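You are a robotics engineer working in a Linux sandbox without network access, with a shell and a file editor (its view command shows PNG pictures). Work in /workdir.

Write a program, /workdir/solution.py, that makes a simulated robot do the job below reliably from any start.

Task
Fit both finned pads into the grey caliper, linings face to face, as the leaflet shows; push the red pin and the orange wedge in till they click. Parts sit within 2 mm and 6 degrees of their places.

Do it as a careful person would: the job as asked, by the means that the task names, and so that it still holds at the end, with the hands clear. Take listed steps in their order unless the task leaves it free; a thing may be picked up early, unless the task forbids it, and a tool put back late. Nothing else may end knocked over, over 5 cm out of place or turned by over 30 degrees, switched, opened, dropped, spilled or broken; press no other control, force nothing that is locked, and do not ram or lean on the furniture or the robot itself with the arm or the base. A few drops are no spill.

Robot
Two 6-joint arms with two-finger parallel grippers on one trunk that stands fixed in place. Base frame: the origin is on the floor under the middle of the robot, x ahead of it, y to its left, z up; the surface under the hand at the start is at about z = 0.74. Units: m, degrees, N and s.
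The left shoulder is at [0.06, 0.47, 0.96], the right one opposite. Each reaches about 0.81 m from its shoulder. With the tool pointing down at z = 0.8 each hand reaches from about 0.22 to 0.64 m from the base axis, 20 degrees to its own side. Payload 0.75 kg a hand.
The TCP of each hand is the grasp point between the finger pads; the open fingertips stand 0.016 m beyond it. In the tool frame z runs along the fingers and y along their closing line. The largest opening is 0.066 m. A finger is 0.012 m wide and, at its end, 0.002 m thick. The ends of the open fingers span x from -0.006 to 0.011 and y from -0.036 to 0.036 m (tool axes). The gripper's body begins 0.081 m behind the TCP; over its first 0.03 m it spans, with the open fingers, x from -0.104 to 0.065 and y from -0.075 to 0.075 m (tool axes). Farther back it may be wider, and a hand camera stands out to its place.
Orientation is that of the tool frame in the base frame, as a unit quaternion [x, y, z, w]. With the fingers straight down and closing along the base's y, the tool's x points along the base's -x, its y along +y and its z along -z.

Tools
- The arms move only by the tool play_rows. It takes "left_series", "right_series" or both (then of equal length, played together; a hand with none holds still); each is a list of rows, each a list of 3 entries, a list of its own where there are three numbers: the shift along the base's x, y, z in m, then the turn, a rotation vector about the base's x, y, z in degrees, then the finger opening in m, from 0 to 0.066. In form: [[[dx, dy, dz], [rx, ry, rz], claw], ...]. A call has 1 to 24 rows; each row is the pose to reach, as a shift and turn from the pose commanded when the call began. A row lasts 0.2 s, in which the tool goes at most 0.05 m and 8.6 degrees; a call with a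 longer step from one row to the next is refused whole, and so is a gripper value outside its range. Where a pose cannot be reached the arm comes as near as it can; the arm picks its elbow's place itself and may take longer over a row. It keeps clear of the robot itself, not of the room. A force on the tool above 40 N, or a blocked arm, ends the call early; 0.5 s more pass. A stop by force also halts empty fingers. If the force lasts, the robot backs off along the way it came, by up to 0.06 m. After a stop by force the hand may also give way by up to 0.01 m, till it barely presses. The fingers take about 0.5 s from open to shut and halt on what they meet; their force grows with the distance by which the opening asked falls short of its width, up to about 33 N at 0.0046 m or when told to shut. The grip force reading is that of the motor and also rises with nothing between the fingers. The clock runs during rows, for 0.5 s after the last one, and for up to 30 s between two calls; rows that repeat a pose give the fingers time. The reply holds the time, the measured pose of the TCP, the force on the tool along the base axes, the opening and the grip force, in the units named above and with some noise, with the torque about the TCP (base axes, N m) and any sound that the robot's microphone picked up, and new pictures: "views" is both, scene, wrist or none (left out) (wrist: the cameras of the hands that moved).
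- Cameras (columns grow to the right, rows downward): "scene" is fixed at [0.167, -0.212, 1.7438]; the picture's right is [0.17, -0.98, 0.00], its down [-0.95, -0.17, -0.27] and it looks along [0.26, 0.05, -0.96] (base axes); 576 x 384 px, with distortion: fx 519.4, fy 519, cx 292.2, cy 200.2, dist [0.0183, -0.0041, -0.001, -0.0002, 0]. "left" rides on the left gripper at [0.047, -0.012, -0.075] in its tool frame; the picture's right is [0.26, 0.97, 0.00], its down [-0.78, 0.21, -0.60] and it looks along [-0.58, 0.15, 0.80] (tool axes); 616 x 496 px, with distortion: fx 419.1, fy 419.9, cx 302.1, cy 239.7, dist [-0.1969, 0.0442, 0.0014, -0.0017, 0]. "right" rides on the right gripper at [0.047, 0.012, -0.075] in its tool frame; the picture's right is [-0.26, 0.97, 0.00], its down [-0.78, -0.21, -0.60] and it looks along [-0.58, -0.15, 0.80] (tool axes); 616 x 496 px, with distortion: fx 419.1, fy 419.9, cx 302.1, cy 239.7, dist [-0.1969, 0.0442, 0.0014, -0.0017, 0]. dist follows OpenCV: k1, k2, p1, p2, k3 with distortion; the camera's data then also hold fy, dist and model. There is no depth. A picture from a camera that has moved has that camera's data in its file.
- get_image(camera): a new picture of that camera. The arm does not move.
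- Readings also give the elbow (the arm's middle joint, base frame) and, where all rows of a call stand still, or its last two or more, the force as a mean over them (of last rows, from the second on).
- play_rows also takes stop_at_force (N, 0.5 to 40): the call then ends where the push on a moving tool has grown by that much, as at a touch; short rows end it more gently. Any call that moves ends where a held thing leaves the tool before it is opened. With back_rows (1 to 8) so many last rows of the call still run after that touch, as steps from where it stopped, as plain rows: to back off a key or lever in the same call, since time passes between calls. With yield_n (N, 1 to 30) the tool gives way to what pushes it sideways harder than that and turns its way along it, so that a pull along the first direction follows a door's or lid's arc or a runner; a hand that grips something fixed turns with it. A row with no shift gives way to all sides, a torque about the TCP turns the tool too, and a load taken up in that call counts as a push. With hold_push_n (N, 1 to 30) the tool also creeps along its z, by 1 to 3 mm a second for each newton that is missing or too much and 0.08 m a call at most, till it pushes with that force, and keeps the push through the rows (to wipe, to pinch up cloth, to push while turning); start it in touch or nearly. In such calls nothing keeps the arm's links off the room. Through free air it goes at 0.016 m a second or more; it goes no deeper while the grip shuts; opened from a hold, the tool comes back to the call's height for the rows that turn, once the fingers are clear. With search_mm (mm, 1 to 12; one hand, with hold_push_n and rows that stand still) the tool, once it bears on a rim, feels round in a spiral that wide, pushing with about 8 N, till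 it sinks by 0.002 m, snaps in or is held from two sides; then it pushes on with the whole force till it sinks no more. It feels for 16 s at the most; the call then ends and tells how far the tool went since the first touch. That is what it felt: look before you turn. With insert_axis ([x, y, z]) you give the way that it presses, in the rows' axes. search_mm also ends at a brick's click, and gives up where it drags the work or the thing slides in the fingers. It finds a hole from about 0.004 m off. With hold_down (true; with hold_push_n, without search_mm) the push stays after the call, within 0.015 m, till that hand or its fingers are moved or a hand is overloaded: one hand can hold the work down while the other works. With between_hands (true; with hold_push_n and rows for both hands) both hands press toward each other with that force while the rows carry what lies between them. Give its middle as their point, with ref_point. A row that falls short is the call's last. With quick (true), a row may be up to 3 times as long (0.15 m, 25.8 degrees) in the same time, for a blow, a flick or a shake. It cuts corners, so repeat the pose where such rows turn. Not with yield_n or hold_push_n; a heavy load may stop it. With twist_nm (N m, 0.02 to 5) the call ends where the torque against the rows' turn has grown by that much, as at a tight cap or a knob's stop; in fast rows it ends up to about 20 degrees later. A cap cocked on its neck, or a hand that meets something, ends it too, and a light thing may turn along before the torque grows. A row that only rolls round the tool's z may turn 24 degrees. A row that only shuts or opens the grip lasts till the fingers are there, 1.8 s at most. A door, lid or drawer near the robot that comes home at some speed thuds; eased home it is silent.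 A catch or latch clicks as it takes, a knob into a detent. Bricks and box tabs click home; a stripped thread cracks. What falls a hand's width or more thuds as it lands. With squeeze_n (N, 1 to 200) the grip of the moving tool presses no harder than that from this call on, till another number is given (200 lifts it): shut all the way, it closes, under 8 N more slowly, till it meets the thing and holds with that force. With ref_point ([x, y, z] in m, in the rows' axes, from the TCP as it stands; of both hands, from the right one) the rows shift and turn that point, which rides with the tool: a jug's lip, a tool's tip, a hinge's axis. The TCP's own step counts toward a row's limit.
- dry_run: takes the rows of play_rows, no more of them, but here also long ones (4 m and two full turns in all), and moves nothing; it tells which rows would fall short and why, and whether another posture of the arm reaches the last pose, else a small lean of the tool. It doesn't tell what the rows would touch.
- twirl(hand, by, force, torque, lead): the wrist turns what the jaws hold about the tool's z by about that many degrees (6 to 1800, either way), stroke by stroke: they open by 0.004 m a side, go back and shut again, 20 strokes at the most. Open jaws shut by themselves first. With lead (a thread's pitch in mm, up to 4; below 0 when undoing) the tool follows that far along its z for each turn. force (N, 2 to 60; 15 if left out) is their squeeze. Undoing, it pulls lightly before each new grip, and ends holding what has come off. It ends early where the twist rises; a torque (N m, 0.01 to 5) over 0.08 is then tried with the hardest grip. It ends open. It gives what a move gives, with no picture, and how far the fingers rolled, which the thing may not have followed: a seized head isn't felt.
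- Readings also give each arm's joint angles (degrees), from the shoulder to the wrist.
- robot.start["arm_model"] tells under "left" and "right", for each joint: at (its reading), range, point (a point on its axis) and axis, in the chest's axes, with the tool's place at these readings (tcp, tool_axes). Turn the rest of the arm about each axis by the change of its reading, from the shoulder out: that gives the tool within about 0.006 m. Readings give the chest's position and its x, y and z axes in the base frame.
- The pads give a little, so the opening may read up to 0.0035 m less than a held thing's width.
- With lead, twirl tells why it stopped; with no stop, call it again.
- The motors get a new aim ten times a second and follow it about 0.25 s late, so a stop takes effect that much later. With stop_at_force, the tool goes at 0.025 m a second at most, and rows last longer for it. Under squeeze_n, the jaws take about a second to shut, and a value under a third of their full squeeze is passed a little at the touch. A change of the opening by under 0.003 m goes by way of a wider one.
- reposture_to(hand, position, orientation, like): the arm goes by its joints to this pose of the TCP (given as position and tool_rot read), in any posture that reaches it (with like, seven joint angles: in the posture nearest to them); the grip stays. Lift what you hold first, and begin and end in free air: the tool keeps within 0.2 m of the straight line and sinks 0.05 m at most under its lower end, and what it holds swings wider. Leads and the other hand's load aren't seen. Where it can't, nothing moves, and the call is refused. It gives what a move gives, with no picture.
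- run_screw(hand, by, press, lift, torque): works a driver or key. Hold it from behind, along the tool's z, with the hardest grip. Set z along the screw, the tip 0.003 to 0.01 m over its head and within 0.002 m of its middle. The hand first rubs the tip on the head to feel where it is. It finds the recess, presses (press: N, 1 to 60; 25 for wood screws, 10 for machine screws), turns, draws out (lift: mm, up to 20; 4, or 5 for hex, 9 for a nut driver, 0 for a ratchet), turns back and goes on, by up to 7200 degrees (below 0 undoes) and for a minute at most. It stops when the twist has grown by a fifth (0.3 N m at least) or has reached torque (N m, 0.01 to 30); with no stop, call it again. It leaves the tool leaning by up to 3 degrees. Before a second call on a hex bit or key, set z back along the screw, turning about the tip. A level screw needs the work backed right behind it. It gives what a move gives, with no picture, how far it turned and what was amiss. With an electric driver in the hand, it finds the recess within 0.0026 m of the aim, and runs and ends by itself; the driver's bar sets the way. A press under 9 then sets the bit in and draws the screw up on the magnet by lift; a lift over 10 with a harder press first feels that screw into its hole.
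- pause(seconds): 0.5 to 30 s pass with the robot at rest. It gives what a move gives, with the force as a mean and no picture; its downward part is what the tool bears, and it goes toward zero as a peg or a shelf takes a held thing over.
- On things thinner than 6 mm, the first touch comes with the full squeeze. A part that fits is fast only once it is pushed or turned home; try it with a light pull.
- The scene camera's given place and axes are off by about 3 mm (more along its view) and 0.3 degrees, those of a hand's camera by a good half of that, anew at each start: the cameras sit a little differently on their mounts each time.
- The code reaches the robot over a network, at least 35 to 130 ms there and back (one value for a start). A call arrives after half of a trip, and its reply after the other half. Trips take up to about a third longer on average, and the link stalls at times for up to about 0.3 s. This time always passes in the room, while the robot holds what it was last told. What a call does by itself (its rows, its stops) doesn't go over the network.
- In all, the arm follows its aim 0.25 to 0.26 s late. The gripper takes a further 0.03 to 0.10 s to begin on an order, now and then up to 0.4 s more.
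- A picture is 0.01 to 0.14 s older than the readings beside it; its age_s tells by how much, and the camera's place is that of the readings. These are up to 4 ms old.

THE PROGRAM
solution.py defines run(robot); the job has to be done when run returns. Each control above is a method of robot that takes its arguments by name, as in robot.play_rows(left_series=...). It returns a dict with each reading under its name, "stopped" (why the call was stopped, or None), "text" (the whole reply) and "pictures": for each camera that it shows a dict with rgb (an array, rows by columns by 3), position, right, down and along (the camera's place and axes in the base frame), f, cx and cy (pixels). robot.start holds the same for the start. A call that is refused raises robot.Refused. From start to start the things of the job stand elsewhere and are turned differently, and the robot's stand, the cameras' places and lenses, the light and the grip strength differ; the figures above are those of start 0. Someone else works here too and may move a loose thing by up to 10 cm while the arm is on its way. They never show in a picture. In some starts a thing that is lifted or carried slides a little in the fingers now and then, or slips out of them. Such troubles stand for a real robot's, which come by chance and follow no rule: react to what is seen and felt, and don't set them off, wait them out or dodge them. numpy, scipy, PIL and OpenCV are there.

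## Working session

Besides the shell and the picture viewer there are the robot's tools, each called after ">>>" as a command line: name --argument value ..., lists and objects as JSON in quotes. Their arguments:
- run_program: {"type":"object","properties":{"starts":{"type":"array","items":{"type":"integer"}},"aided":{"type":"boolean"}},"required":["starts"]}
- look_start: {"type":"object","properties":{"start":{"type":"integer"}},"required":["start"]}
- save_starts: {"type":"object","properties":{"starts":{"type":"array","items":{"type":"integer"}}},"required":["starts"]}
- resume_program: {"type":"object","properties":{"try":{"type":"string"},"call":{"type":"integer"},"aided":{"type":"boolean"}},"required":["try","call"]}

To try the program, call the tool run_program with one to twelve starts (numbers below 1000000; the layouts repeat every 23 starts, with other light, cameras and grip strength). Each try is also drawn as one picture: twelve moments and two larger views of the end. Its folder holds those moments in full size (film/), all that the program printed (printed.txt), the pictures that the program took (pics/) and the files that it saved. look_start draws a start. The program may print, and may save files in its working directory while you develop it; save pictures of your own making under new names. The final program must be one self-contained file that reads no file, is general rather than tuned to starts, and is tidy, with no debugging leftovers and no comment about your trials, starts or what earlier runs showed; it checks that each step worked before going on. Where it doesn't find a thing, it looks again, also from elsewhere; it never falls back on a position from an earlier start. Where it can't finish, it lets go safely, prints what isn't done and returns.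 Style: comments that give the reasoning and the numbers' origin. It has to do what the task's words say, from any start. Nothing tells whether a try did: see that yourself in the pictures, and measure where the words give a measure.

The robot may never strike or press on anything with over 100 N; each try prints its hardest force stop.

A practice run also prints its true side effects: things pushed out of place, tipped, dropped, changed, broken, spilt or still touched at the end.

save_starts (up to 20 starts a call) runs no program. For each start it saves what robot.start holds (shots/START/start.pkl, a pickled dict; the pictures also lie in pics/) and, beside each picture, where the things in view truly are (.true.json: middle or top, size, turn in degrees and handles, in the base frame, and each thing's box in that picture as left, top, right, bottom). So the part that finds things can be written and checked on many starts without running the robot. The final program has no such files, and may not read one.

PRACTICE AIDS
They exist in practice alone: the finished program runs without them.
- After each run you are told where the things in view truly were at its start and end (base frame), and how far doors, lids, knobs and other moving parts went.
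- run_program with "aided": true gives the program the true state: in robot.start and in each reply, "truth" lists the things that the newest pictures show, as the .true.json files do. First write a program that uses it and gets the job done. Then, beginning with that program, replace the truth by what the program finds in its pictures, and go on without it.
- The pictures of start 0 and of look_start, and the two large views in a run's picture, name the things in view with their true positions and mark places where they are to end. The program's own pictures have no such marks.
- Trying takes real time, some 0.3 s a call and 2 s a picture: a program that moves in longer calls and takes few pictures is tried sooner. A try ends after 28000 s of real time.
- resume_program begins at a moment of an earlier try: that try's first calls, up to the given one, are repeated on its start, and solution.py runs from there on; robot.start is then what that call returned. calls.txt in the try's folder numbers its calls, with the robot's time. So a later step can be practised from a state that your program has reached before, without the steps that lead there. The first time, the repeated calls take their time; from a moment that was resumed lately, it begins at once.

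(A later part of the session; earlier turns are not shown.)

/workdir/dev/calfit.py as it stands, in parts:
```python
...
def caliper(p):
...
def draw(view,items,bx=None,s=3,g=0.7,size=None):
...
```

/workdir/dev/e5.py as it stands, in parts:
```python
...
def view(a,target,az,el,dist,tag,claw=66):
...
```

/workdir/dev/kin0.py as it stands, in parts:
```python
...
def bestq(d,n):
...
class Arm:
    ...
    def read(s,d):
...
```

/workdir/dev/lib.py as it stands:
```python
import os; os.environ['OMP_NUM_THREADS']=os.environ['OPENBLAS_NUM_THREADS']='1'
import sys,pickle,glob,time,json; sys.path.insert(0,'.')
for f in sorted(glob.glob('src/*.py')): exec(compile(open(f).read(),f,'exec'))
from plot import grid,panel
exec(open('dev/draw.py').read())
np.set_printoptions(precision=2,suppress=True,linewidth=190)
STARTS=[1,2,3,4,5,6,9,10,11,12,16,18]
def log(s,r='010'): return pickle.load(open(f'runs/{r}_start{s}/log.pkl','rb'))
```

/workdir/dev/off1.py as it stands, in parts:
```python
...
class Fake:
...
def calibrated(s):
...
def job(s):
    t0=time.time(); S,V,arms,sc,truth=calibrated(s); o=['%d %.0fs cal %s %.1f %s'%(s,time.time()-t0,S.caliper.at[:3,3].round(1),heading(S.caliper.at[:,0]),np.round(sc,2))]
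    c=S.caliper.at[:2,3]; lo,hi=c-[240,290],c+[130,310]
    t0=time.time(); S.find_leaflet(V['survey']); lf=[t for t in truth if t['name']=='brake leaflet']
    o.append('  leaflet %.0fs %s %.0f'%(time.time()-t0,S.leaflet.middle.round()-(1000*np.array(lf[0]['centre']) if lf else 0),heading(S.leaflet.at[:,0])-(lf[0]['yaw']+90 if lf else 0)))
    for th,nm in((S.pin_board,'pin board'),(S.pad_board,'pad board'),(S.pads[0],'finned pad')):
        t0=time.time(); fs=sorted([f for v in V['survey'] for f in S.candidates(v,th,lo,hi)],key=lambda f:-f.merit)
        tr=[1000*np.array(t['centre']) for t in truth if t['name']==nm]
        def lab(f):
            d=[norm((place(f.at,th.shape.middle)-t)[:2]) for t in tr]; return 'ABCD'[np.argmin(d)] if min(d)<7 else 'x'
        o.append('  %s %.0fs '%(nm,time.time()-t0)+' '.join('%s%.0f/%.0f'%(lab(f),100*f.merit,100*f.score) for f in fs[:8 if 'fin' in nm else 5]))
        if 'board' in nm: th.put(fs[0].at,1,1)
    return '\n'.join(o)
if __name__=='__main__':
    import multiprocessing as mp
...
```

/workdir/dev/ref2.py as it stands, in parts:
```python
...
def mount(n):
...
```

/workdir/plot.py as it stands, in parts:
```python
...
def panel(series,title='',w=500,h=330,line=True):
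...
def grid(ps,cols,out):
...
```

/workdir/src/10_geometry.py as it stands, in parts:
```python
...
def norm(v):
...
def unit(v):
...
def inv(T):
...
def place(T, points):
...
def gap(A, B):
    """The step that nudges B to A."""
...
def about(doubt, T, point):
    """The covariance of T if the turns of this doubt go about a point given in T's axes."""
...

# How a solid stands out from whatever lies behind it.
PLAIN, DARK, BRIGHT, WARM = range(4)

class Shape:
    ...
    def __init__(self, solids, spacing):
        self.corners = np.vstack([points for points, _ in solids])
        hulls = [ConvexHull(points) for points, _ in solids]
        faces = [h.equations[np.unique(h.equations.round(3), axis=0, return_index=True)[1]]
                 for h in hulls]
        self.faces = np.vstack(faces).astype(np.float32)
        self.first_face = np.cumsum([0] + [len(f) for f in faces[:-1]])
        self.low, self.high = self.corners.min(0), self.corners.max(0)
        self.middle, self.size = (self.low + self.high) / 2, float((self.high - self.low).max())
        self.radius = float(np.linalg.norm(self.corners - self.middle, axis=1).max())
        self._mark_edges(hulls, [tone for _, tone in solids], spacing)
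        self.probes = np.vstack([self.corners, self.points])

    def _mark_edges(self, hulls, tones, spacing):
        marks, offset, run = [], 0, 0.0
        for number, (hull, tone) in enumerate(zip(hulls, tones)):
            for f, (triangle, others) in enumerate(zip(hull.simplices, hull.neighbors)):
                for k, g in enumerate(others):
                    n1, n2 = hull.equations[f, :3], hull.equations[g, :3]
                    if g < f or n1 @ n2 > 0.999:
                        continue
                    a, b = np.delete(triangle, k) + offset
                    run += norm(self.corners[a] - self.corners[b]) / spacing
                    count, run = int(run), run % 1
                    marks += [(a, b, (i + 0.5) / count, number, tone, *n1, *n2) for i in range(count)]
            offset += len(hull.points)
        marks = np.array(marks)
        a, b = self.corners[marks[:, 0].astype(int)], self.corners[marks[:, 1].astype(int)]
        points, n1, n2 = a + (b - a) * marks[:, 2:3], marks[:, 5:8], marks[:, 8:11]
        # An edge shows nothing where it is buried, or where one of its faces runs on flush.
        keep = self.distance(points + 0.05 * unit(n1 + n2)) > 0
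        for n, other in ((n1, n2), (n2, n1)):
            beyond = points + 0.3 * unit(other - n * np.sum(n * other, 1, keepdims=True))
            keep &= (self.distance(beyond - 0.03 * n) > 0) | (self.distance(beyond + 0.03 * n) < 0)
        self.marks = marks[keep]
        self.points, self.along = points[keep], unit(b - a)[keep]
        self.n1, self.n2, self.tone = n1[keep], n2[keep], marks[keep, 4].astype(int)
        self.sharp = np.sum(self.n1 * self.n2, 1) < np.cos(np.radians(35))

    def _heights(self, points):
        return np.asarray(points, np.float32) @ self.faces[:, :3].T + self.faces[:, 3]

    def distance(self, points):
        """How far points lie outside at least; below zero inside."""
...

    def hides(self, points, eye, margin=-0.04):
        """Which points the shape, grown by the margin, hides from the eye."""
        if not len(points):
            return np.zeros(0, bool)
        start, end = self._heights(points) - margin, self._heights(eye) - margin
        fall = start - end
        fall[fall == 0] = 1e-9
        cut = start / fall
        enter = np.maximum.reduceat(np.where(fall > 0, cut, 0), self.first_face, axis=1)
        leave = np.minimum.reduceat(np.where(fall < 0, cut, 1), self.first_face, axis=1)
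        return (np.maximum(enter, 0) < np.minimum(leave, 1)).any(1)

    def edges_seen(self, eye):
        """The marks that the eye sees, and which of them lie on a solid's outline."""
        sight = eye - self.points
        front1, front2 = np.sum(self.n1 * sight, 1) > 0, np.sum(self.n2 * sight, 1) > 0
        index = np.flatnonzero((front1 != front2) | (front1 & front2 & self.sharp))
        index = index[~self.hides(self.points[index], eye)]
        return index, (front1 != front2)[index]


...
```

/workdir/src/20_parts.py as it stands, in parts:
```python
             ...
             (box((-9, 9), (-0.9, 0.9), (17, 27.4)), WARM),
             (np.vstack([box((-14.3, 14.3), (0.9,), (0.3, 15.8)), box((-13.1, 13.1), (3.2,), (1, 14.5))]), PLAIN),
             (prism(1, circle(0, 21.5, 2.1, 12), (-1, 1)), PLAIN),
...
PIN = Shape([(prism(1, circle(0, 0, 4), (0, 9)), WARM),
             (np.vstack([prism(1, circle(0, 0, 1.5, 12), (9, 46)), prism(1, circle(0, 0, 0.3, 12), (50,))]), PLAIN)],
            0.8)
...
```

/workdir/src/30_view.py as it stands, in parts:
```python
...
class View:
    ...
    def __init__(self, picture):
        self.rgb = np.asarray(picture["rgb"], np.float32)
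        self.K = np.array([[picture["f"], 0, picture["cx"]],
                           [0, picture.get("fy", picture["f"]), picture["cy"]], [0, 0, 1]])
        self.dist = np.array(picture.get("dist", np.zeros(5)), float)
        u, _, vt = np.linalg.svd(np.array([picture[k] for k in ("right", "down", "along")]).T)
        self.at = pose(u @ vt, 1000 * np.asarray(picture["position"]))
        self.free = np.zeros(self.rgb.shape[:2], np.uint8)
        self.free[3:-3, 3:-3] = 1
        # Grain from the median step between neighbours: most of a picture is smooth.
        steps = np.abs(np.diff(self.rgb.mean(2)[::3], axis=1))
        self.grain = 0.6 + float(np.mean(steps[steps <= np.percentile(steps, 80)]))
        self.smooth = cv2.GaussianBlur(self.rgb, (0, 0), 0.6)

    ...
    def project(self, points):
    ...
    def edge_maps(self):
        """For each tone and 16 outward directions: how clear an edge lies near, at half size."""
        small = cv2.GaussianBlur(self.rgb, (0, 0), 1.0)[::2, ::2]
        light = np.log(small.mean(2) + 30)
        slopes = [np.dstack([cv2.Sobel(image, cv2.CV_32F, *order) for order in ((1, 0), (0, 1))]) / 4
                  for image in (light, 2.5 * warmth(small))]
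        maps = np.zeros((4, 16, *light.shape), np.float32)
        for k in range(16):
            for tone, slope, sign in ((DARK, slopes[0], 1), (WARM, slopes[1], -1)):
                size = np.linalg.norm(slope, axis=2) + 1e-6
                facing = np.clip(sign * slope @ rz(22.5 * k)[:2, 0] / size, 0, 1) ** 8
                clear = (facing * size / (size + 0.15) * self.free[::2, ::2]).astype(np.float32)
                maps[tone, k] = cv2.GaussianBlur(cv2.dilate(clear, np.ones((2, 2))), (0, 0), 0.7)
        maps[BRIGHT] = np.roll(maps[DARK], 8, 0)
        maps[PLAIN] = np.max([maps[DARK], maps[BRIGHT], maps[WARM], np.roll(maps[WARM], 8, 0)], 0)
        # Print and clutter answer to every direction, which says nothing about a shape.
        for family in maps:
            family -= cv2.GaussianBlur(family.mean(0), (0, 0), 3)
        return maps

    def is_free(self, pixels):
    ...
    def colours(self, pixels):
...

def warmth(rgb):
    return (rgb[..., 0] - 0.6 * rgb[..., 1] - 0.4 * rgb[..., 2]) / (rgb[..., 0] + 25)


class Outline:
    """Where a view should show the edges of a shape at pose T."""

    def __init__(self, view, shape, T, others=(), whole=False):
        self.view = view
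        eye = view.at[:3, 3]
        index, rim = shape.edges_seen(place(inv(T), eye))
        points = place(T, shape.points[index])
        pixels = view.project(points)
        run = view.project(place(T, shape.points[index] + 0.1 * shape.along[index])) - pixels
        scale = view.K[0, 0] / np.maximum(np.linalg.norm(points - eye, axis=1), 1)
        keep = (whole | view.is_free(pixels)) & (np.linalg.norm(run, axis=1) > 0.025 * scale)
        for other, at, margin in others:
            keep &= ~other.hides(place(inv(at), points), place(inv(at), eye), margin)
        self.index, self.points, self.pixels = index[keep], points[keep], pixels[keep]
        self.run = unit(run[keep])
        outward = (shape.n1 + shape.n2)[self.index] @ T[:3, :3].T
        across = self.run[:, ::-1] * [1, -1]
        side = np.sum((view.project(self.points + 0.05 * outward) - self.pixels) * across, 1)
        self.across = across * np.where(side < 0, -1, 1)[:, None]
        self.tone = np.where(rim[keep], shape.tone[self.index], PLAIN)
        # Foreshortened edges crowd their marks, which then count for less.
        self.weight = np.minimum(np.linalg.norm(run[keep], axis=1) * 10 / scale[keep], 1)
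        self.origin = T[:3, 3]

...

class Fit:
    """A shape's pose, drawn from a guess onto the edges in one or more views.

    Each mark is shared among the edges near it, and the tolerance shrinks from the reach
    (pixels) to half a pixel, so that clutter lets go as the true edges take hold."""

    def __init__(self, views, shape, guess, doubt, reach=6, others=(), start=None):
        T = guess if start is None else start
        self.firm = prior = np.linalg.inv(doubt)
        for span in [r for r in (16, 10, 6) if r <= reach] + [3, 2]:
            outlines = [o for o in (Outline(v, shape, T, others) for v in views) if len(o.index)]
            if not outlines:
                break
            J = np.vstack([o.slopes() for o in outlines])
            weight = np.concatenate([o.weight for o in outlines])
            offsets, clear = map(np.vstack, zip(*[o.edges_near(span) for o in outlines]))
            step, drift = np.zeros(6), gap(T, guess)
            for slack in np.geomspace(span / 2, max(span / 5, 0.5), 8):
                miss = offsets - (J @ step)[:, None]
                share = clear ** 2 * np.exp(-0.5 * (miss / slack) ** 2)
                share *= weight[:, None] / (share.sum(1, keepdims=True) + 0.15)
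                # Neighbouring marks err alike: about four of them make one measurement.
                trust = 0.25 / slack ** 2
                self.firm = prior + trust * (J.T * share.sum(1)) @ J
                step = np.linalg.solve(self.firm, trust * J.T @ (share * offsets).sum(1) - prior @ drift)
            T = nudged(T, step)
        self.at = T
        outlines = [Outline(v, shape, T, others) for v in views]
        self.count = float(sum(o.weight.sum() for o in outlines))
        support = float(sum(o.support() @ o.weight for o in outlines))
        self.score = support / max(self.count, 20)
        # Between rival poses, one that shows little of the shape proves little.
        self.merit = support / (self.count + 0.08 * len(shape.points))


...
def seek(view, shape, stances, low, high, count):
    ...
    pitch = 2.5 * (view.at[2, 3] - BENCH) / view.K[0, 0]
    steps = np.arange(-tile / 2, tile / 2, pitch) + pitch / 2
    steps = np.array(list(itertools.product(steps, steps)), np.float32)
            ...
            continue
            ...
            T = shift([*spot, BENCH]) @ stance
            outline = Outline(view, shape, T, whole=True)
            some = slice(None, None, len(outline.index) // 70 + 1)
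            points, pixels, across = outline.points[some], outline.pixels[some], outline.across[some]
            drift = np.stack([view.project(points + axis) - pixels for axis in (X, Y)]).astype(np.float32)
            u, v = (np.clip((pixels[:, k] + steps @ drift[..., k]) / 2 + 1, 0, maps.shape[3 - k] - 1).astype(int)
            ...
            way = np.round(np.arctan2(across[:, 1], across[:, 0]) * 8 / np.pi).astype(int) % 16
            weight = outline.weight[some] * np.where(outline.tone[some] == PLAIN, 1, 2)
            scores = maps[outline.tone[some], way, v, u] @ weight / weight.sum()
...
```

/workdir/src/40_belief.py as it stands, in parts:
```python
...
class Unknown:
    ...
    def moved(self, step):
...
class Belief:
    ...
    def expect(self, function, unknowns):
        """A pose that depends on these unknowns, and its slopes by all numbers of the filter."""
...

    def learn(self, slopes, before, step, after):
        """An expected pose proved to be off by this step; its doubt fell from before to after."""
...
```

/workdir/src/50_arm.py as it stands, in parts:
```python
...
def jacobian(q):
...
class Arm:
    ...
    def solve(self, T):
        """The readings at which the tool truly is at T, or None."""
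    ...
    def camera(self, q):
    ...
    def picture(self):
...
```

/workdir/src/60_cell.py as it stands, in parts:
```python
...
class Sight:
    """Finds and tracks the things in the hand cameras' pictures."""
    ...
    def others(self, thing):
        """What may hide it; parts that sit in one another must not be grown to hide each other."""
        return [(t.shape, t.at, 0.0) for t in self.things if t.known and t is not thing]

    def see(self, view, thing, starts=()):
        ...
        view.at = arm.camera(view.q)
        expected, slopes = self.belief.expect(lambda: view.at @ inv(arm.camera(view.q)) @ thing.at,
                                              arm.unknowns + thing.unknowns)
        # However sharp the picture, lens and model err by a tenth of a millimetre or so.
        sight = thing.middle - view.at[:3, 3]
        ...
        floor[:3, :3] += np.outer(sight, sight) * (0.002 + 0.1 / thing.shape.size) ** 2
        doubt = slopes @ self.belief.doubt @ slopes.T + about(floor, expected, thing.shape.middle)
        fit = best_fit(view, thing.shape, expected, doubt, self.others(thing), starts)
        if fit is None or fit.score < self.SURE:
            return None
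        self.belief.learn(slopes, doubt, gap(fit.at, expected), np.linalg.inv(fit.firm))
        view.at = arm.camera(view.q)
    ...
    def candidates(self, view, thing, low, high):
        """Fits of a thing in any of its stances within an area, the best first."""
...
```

View /workdir/v/a.png

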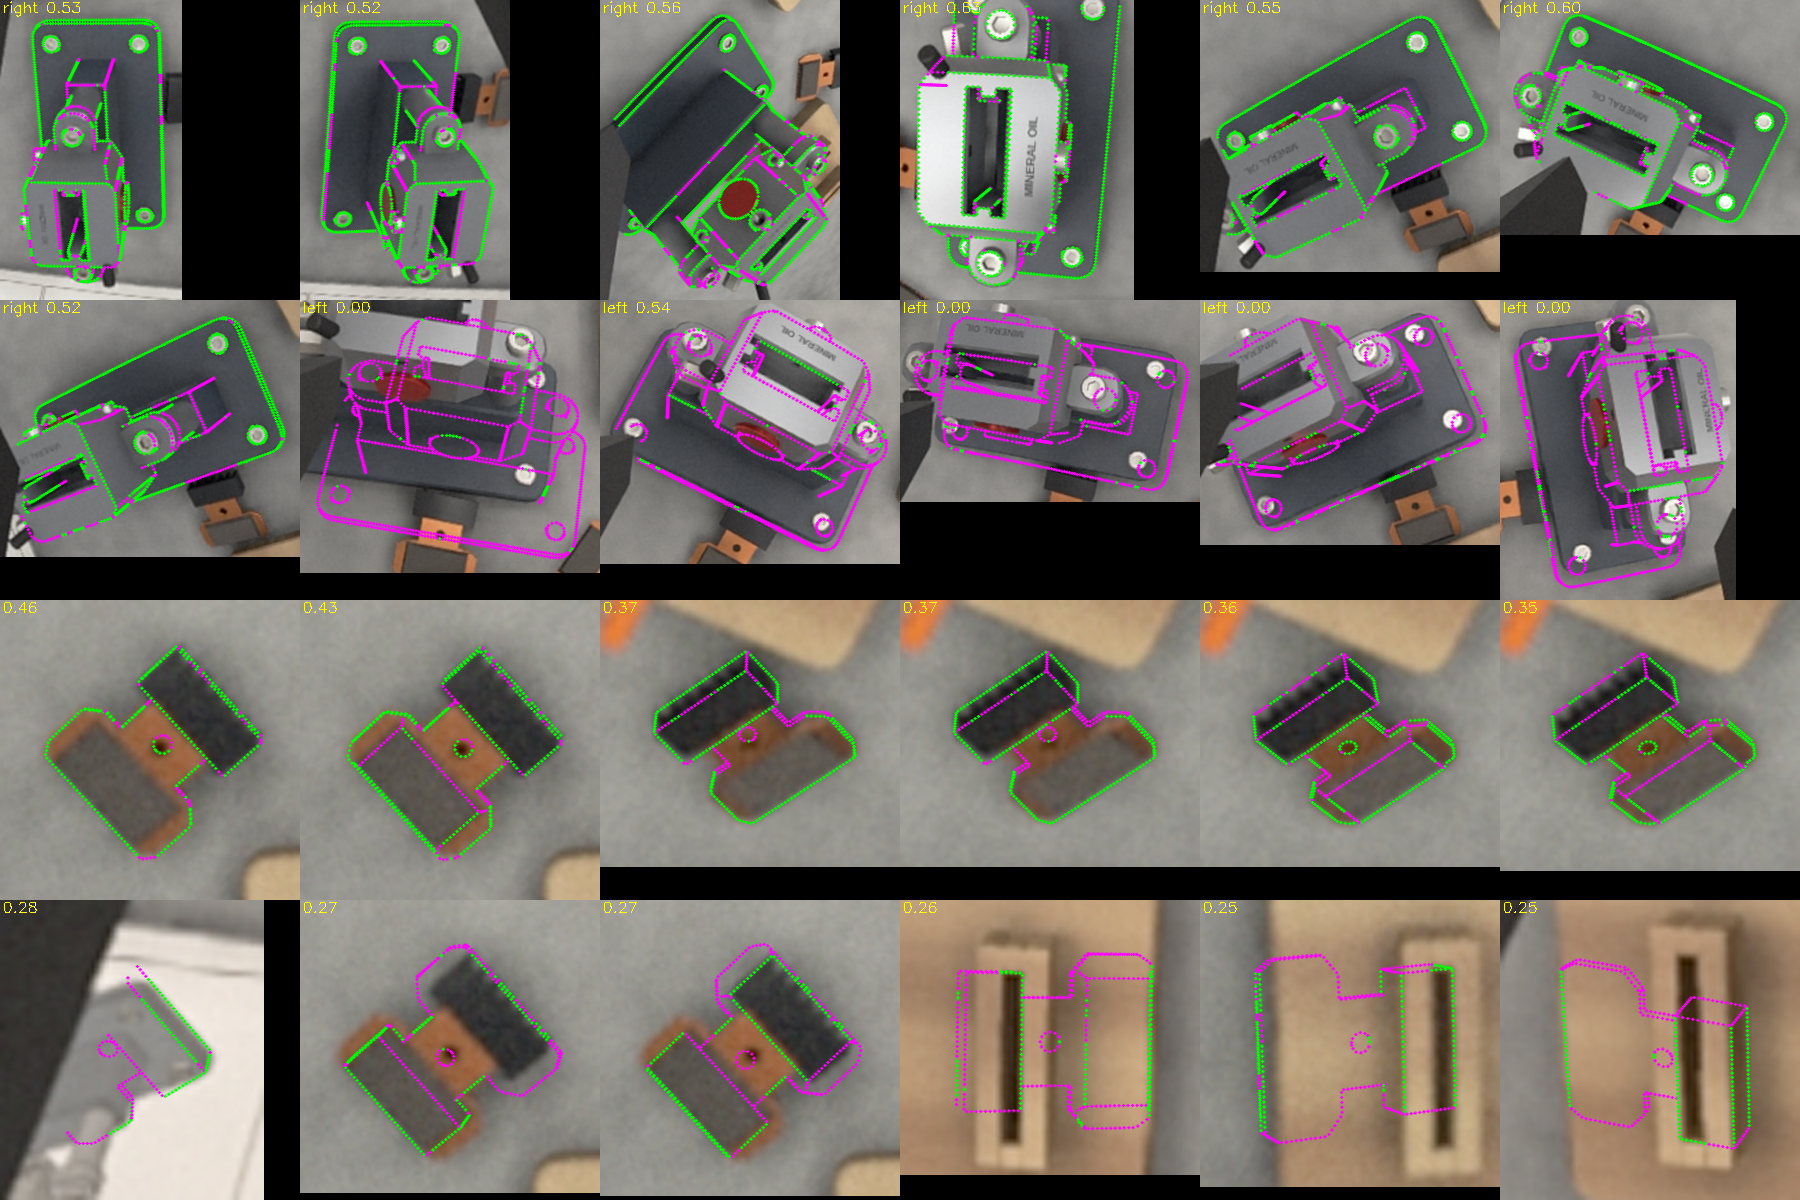

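```bash
cd /workdir && python3 - <<'E'
p='src/40_belief.py'; s=open(p).read()
a=s.index('    def learn(')
s=s[:a]+'''    def learn(self, function, unknowns, fit, floor):
        """Take in what a fit adds to its prior. Repeated, since first errors reach ten degrees."""
        noise = np.linalg.inv(fit.firm - fit.prior + 1e-5 * np.eye(6))
        held_back = noise @ fit.prior @ gap(fit.at, function())
        values, step = [unknown.value for unknown in self.unknowns], np.zeros(len(self.doubt))
        for _ in range(3):
            expected, slopes = self.expect(function, unknowns)
            total = slopes @ self.doubt @ slopes.T + floor + noise
            gain = np.linalg.solve(total, slopes @ self.doubt).T
            step = gain @ (gap(fit.at, expected) + held_back + slopes @ step)
            for unknown, value in zip(self.unknowns, values):
                unknown.value = value
                unknown.value = unknown.moved(step[unknown.rows])
        self.doubt -= gain @ total @ gain.T
        self.doubt = (self.doubt + self.doubt.T) / 2


'''
open(p,'w').write(s)
p='src/10_geometry.py'; s=open(p).read()
s=s.replace('''# How a solid stands out from whatever lies behind it.
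PLAIN, DARK, BRIGHT, WARM = range(4)''','''# How a solid stands out from whatever lies behind it. GREY says no more than that it isn't warm.
PLAIN, DARK, BRIGHT, WARM, GREY = range(5)''')
s=s.replace('''        self._mark_edges(hulls, [tone for _, tone in solids], spacing)
''','''        self._mark_edges(hulls, [tone for _, tone in solids], spacing)
        self._mark_faces(hulls, [tone for _, tone in solids], 2 * spacing)
''')
s=s.replace('''    def _heights(self, points):''','''    def _mark_faces(self, hulls, tones, spacing):
        spots, dice = [], np.random.default_rng(0)
        for hull, tone in zip(hulls, tones):
            for triangle, face in zip(hull.points[hull.simplices], hull.equations):
                count = int(norm(np.cross(*(triangle[1:] - triangle[0]))) / 2 / spacing ** 2 + dice.random())
                spots += [(*(mix @ triangle + 0.15 * face[:3]), tone) for mix in dice.dirichlet([1, 1, 1], count)]
        spots = np.array(spots)
        spots = spots[self.distance(spots[:, :3]) > 0.1]
        self.spots, self.spot_tone = spots[:, :3], spots[:, 3].astype(int)

    def _heights(self, points):''')
s=s.replace("self.sharp = np.sum(self.n1 * self.n2, 1) < np.cos(np.radians(35))","self.sharp = (np.sum(self.n1 * self.n2, 1) < np.cos(np.radians(35))) & (self.tone != DARK)")
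s=s.replace('''    def edges_seen(self, eye):
        """The marks that the eye sees, and which of them lie on a solid's outline."""''','''    def edges_seen(self, eye, most):
        """Up to so many marks that the eye sees, and which of them lie on a solid's outline."""''')
s=s.replace('''        index = index[~self.hides(self.points[index], eye)]''','''        index = index[::len(index) // most + 1]
        index = index[~self.hides(self.points[index], eye)]''')
open(p,'w').write(s)
p='src/20_parts.py'; s=open(p).read()
s=s.replace("(3.2,), (1, 14.5))]), PLAIN)","(3.2,), (1, 14.5))]), GREY)").replace("(50,))]), PLAIN)","(50,))]), GREY)")
open(p,'w').write(s)
p='src/30_view.py'; s=open(p).read()
s=s.replace("shape.edges_seen(place(inv(T), eye))","shape.edges_seen(place(inv(T), eye), 110 if sketch else 2000)").replace("others=(), whole=False","others=(), sketch=False").replace("(whole | ","(sketch | ")
s=s.replace('"""Where a view should show the edges of a shape at pose T."""','"""Where a view should show the edges of a shape at pose T; a sketch has few marks, blocked or not."""')
s=s.replace('''            outline = Outline(view, shape, T, whole=True)
            some = slice(None, None, len(outline.index) // 70 + 1)
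            points, pixels, across = outline.points[some], outline.pixels[some], outline.across[some]
''','''            outline = Outline(view, shape, T, sketch=True)
            points, pixels, across = outline.points, outline.pixels, outline.across
''').replace("outline.weight[some]","outline.weight").replace("outline.tone[some]","outline.tone")
s=s.replace("np.zeros((4, 16,","np.zeros((5, 16,").replace("maps[PLAIN] = np.max(","maps[PLAIN] = maps[GREY] = np.max(")
s=s.replace('''        self.rgb = np.asarray(picture["rgb"], np.float32)
''','''        self.rgb = balanced(np.asarray(picture["rgb"], np.float32))
''')
s=s.replace('''def warmth(rgb):''','''def balanced(rgb):
    """The picture without its colour cast: bench and paper, its commonest pale colour, are neutral."""
    lit = rgb[::4, ::4].reshape(-1, 3)
    lit = np.log(lit[(lit.min(1) > 50) & (lit.max(1) < 250)])
    tints, cast = lit - lit[:, 1:2], np.zeros(3)
    for width in (0.15, 0.1, 0.07, 0.05):
        near = np.exp(-0.5 * np.sum((tints - cast) ** 2, 1) / width ** 2)
        cast = near @ tints / (near.sum() + 20)
    return rgb * np.exp(-np.clip(cast, -0.15, 0.15)).astype(np.float32)


def warmth(rgb):''')
s=s.replace('''class Fit:
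''','''def paint(view, shape, T, others):
    """How far the faces in sight are warm where they should be and nowhere else, 0..1."""
    wanted = np.isin(shape.spot_tone, (WARM, GREY, DARK))
    points, tones, eye = place(T, shape.spots[wanted]), shape.spot_tone[wanted], view.at[:3, 3]
    seen = view.is_free(view.project(points))
    for other, at in [(shape, T), *others]:
        seen[seen] = ~other.hides(place(inv(at), points[seen]), place(inv(at), eye))
    if not seen.any():
        return 0.0
    warm = np.clip((warmth(view.colours(view.project(points[seen]))) - 0.12) / 0.1, 0, 1)
    right = np.where(tones[seen] == WARM, warm, 1 - warm)
    return float(min((right[tones[seen] == tone].sum() + 4) / (np.sum(tones[seen] == tone) + 4)
                     for tone in (WARM, GREY, DARK)))


class Fit:
''')
s=s.replace('''        for other, at, margin in others:
            keep &= ~other.hides(place(inv(at), points), place(inv(at), eye), margin)''','''        for other, at in others:
            keep[keep] = ~other.hides(place(inv(at), points[keep]), place(inv(at), eye))''')
s=s.replace("self.firm = prior = np","self.firm = self.prior = prior = np")
s=s.replace('''        self.merit = support / (self.count + 0.08 * len(shape.points))''','''        self.paint = min(paint(view, shape, T, others) for view in views)
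        self.merit = self.paint * support / (self.count + 0.08 * len(shape.points))''')
open(p,'w').write(s)
p='src/10_geometry.py'; s=open(p).read()
s=s.replace('''    def hides(self, points, eye, margin=-0.04):
        """Which points the shape, grown by the margin, hides from the eye."""
        if not len(points):
            return np.zeros(0, bool)
        start, end = self._heights(points) - margin, self._heights(eye) - margin
''','''    def hides(self, points, eye):
        """Which points the shape hides from the eye; those on its own skin count as outside."""
        aside = np.linalg.norm(np.cross(self.middle - eye, unit(points - eye)), axis=1)
        if not np.any(aside < self.radius):
            return np.zeros(len(points), bool)
        start, end = self._heights(points) + 0.04, self._heights(eye) + 0.04
''')
open(p,'w').write(s)
p='src/60_cell.py'; s=open(p).read()
s=s.replace('''        """What may hide it; parts that sit in one another must not be grown to hide each other."""
        return [(t.shape, t.at, 0.0) for''','''        return [(t.shape, t.at) for''')
s=s.replace('''        expected, slopes = self.belief.expect(lambda: view.at @ inv(arm.camera(view.q)) @ thing.at,
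                                              arm.unknowns + thing.unknowns)
''','''        unknowns = list(dict.fromkeys(arm.unknowns + thing.unknowns))

        def apparent():
            return view.at @ inv(arm.camera(view.q)) @ thing.at

        expected, slopes = self.belief.expect(apparent, unknowns)
''').replace('''        doubt = slopes @ self.belief.doubt @ slopes.T + about(floor, expected, thing.shape.middle)
''','''        floor = about(floor, expected, thing.shape.middle)
        doubt = slopes @ self.belief.doubt @ slopes.T + floor
''').replace("self.belief.learn(slopes, doubt, gap(fit.at, expected), np.linalg.inv(fit.firm))","self.belief.learn(apparent, unknowns, fit, floor)")
open(p,'w').write(s)
p='dev/off1.py'; s=open(p).read()
s=s.replace("    c=S.caliper.at[:2,3]; lo","    c=S.caliper.at[:2,3]; off=c-(np.round((c+[0,20])/50)*50-[0,20]); lo").replace("-t)[:2]) for","-t)[:2]-off) for").replace("'%s%.0f/%.0f'%(lab(f),100*f.merit,100*f.score)","'%s%s%.0f/%.0f'%(lab(f),'v' if f.at[2,1]<-.3 else '',100*f.merit,100*f.paint)").replace("fs[:8 if 'fin' in nm else 5]","[f for k in 'ABx' for f in [g for g in fs if lab(g)==k][:3 if 'fin' in nm else 2]]")
s=s.replace("return '\\n'.join(o)","return o[0]+'\\n'+''.join(o[2:])")
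open(p,'w').write(s)
E
python3 dev/off1.py
cat > dev/st1.py <<'E'
from lib import *
import kin0
D=[];T=[]
for s in STARTS:
    for e in log(s)[1:]:
        n=e['n'];d=e['d'];q=kin0.bestq(d,n); J=jacobian(q)
        tau=np.degrees(J[:3]).T@np.array(d[n+'_wrist_force'])/1000+J[3:].T@np.array(d[n+'_torque'])
        D.append(np.r_[e['cq']-q,s*2+(n=='left')]);T.append(tau)
D=np.array(D);T=np.array(T)
for g in set(D[:,6]): m=D[:,6]==g; D[m,:6]-=D[m,:6].mean(0); T[m]-=T[m].mean(0)
grid([panel([(D[:,k],T[:,k])],'j%d'%k,line=False,h=250) for k in range(6)],3,'v/b.png')
E
python3 dev/st1.py
```

```text
1 6s cal [450.   80.6 740.2] -0.0 [0.57 0.56 0.73 0.52 0.61 0.53 0.5  0.53 0.59 0.62 0.57 0.52 0.63]
  pin board 22s A49/97 A43/97 x43/97 x39/93  pad board 14s A53/98 A53/98 x37/96 x24/93  finned pad 21s A35/77 A33/76 Av22/44 B39/84 B38/78 Bv26/48 xv13/79 xv12/100 xv9/30
2 6s cal [452.4 -19.2 740.1] 0.1 [0.54 0.48 0.46 0.43 0.53 0.53 0.49 0.64 0.59 0.56 0.54 0.55]
  pin board 22s A49/92 A48/92 x19/65 x16/59  pad board 11s A48/94 A48/94 x38/90 x32/89  finned pad 20s A41/73 A33/65 Av30/54 B34/79 Bv28/80 Bv13/43 xv29/76 xv27/100 x14/48
3 5s cal [447.  -69.4 740. ] 0.0 [0.6  0.58 0.68 0.52 0.62 0.56 0.58 0.59 0.57 0.56 0.55 0.6  0.64]
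  pin board 20s A50/98 A50/96 x22/81 x17/60  pad board 9s A52/98 A52/98 x30/97 x30/85  finned pad 17s A37/78 A33/67 Av24/48 B40/78 B35/68 Bv25/50 xv7/29 xv3/10 xv2/9
4 5s cal [448.2  26.3 740.7] -0.4 [0.54 0.5  0.58 0.6  0.58 0.61 0.6  0.52 0.52 0.54 0.56 0.61]
  pin board 19s A53/94 A46/93 x27/93 x26/82  pad board 9s A50/92 A49/92 x29/92 x26/92  finned pad 17s A43/82 A32/80 A26/74 B35/68 B34/71 Bv30/54 xv15/74 x10/40 xv8/58
5 5s cal [453.7 -75.3 740.2] -0.4 [0.63 0.58 0.7  0.66 0.63 0.6  0.65 0.55 0.52 0.61 0.58 0.59 0.6 ]
  pin board 20s A50/96 A50/96 x28/88 x18/60  pad board 12s A51/95 A51/95 x26/95 x26/96  finned pad 23s Av43/93 A41/72 Av31/76 B41/75 B32/57 B23/51 xv22/83 xv12/46 xv10/25
6 5s cal [454.9  77.  739.5] -0.2 [0.54 0.54 0.64 0.53 0.62 0.53 0.63 0.64 0.55 0.67 0.59 0.59 0.6 ]
  pin board 21s A48/97 A45/91 x34/94 x33/72  pad board 14s A52/95 A52/94 x26/70 x24/98  finned pad 20s A38/76 Av23/50 A17/50 B39/73 B36/64 Bv31/82 xv27/100 x19/50 xv2/9
9 6s cal [448.9  79.  739.7] -0.1 [0.56 0.5  0.71 0.64 0.62 0.58 0.64 0.6  0.57 0.5  0.53 0.48 0.57]
  pin board 22s A48/97 A44/97 x40/89 x22/87  pad board 10s A48/96 A46/95 x32/89 x28/96  finned pad 18s A34/87 A27/65 A23/65 B44/76 B30/54 Bv26/54 xv6/66 xv3/100 xv3/20
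10 8s cal [ 498.2 -112.6  740. ] 0.4 [0.54 0.53 0.55 0.63 0.54 0.59 0.51 0.   0.   0.56 0.   0.59]
  pin board 18s A52/97 A45/96 x23/78 x21/62  pad board 9s A53/94 A53/94 x22/95 x22/93  finned pad 15s A35/73 A33/71 Av18/49 B42/81 Bv24/45 B17/54 xv7/32 x6/26 xv2/28
11 6s cal [506.6  83.7 740.7] 0.4 [0.58 0.55 0.7  0.57 0.53 0.54 0.56 0.59 0.57 0.55 0.59 0.6  0.55]
  pin board 21s A42/84 A40/91 x28/92 x20/63  pad board 12s A53/92 A50/94 x21/84 x19/80  finned pad 22s A40/76 Av21/46 A13/43 B41/72 B40/74 B39/78 xv37/99 xv30/100 xv25/85
12 5s cal [450.5 -19.7 739.6] 0.1 [0.58 0.56 0.58 0.52 0.49 0.68 0.54 0.56 0.64 0.69 0.61 0.65]
  pin board 21s A47/96 A42/93 x25/83 x24/82  pad board 10s A48/93 A47/93 x22/80 x21/91  finned pad 19s A40/72 A33/74 A31/58 B41/79 B36/66 Bv23/45 xv28/100 x13/50 x2/11
16 5s cal [ 503.1 -123.4  739.5] -0.4 [0.45 0.42 0.49 0.45 0.44 0.45 0.63 0.58 0.66 0.   0.6  0.66]
  pin board 23s A39/93 A35/92 x20/83 x19/63  pad board 10s A49/95 A49/94 x21/89 x20/84  finned pad 17s A34/76 Av21/50 A16/55 B31/80 B31/80 Bv16/40 xv8/24 xv7/37 xv5/32
18 5s cal [ 445.3 -120.5  740.4] -0.0 [0.59 0.57 0.64 0.63 0.66 0.7  0.6  0.56 0.7  0.56 0.56 0.56]
  pin board 24s A54/97 A47/97 x26/91 x17/57  pad board 12s A45/88 A43/93 x28/97 x26/96  finned pad 17s A43/77 A34/74 Av25/47 B38/82 Bv19/45 xv26/90 xv8/80 xv4/16
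```

View /workdir/v/b.png

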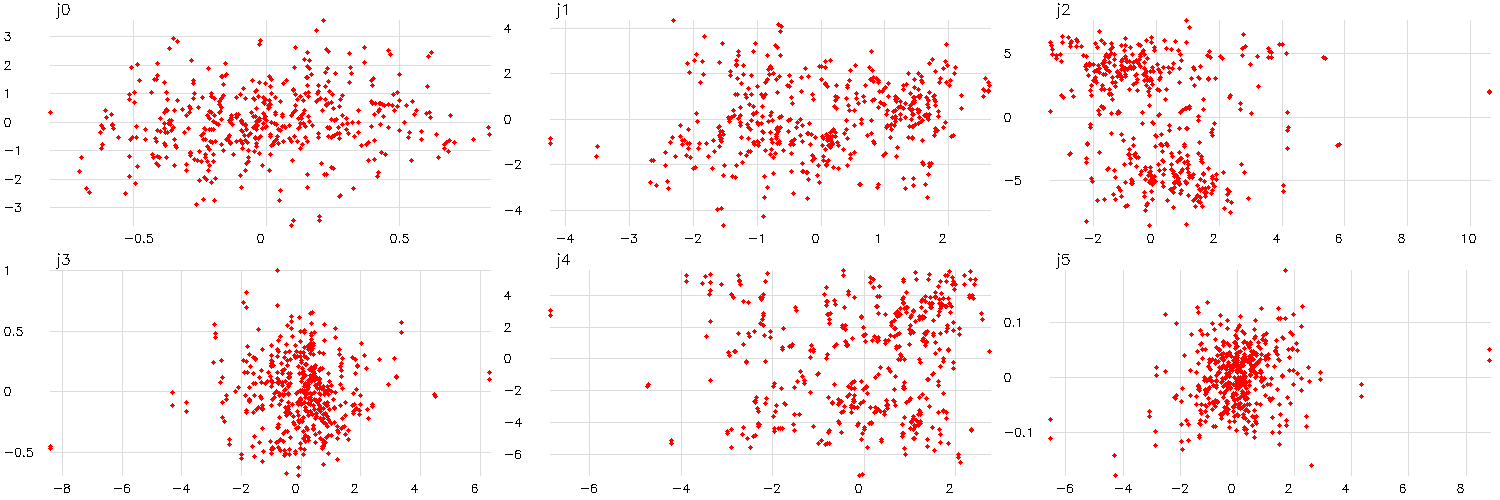

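```bash
cd /workdir && rm -f v/*.png && cat > dev/t4.py <<'E'
from off1 import *
ims=[]
old=Sight.see
def see(self,view,thing,starts=()):
    f=old(self,view,thing,starts); im=draw(view,[(thing.shape,thing.at)],size=(250,250)); cv2.putText(im,view.arm.name+' %.2f'%(f.score if f else 0),(2,12),0,.5,(255,255,0)); 
    if view.arm.name=='left': ims.append(im); print(view.arm.name,view.arm.zeros.value,view.arm.base.value[:3,3],view.arm.mount[:3,3])
    return f
Sight.see=see
calibrated(10)
Sight.see=old
for s in (11,5,2):
    S,V,arms,sc,truth=calibrated(s); c=S.caliper.at[:2,3]; lo,hi=c-[240,290],c+[130,310]
    fs=sorted([f for v in V['survey'][2:] for f in S.candidates(v,S.pad_board,c+[-150,50],c+[0,200])],key=lambda f:-f.merit); S.pad_board.put(fs[0].at,1,1)
    fs=sorted([(f,v) for v in V['survey'] for f in S.candidates(v,S.pads[0],lo,hi)],key=lambda f:-f[0].merit)
    for f,v in [x for x in fs if x[0].at[2,1]<-.3][:3]:
        im=draw(v,[(PAD,f.at,S.others(S.pads[0]))],size=(250,250)); cv2.putText(im,'%.2f z%.0f'%(f.merit,f.at[2,3]-740),(2,12),0,.5,(255,255,0)); ims.append(im)
grid(ims,7,'v/a.png')
E
python3 dev/t4.py
```

```text
left [0. 0. 0. 0. 0. 0.] [ 60. 470. 960.] [ 46.09 -11.87 -75.33]
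left [0. 0. 0. 0. 0. 0.] [ 60. 470. 960.] [ 46.09 -11.87 -75.33]
left [-0.49  0.26  0.2   6.63  3.71 -4.32] [ 58.42 462.74 959.49] [ 46.09 -11.87 -75.33]
left [-0.49  0.26  0.2   6.63  3.71 -4.32] [ 58.42 462.74 959.49] [ 46.09 -11.87 -75.33]
left [-0.75  0.27  0.3   6.96  3.37 -4.96] [ 58.43 464.72 959.99] [ 46.09 -11.87 -75.33]
```

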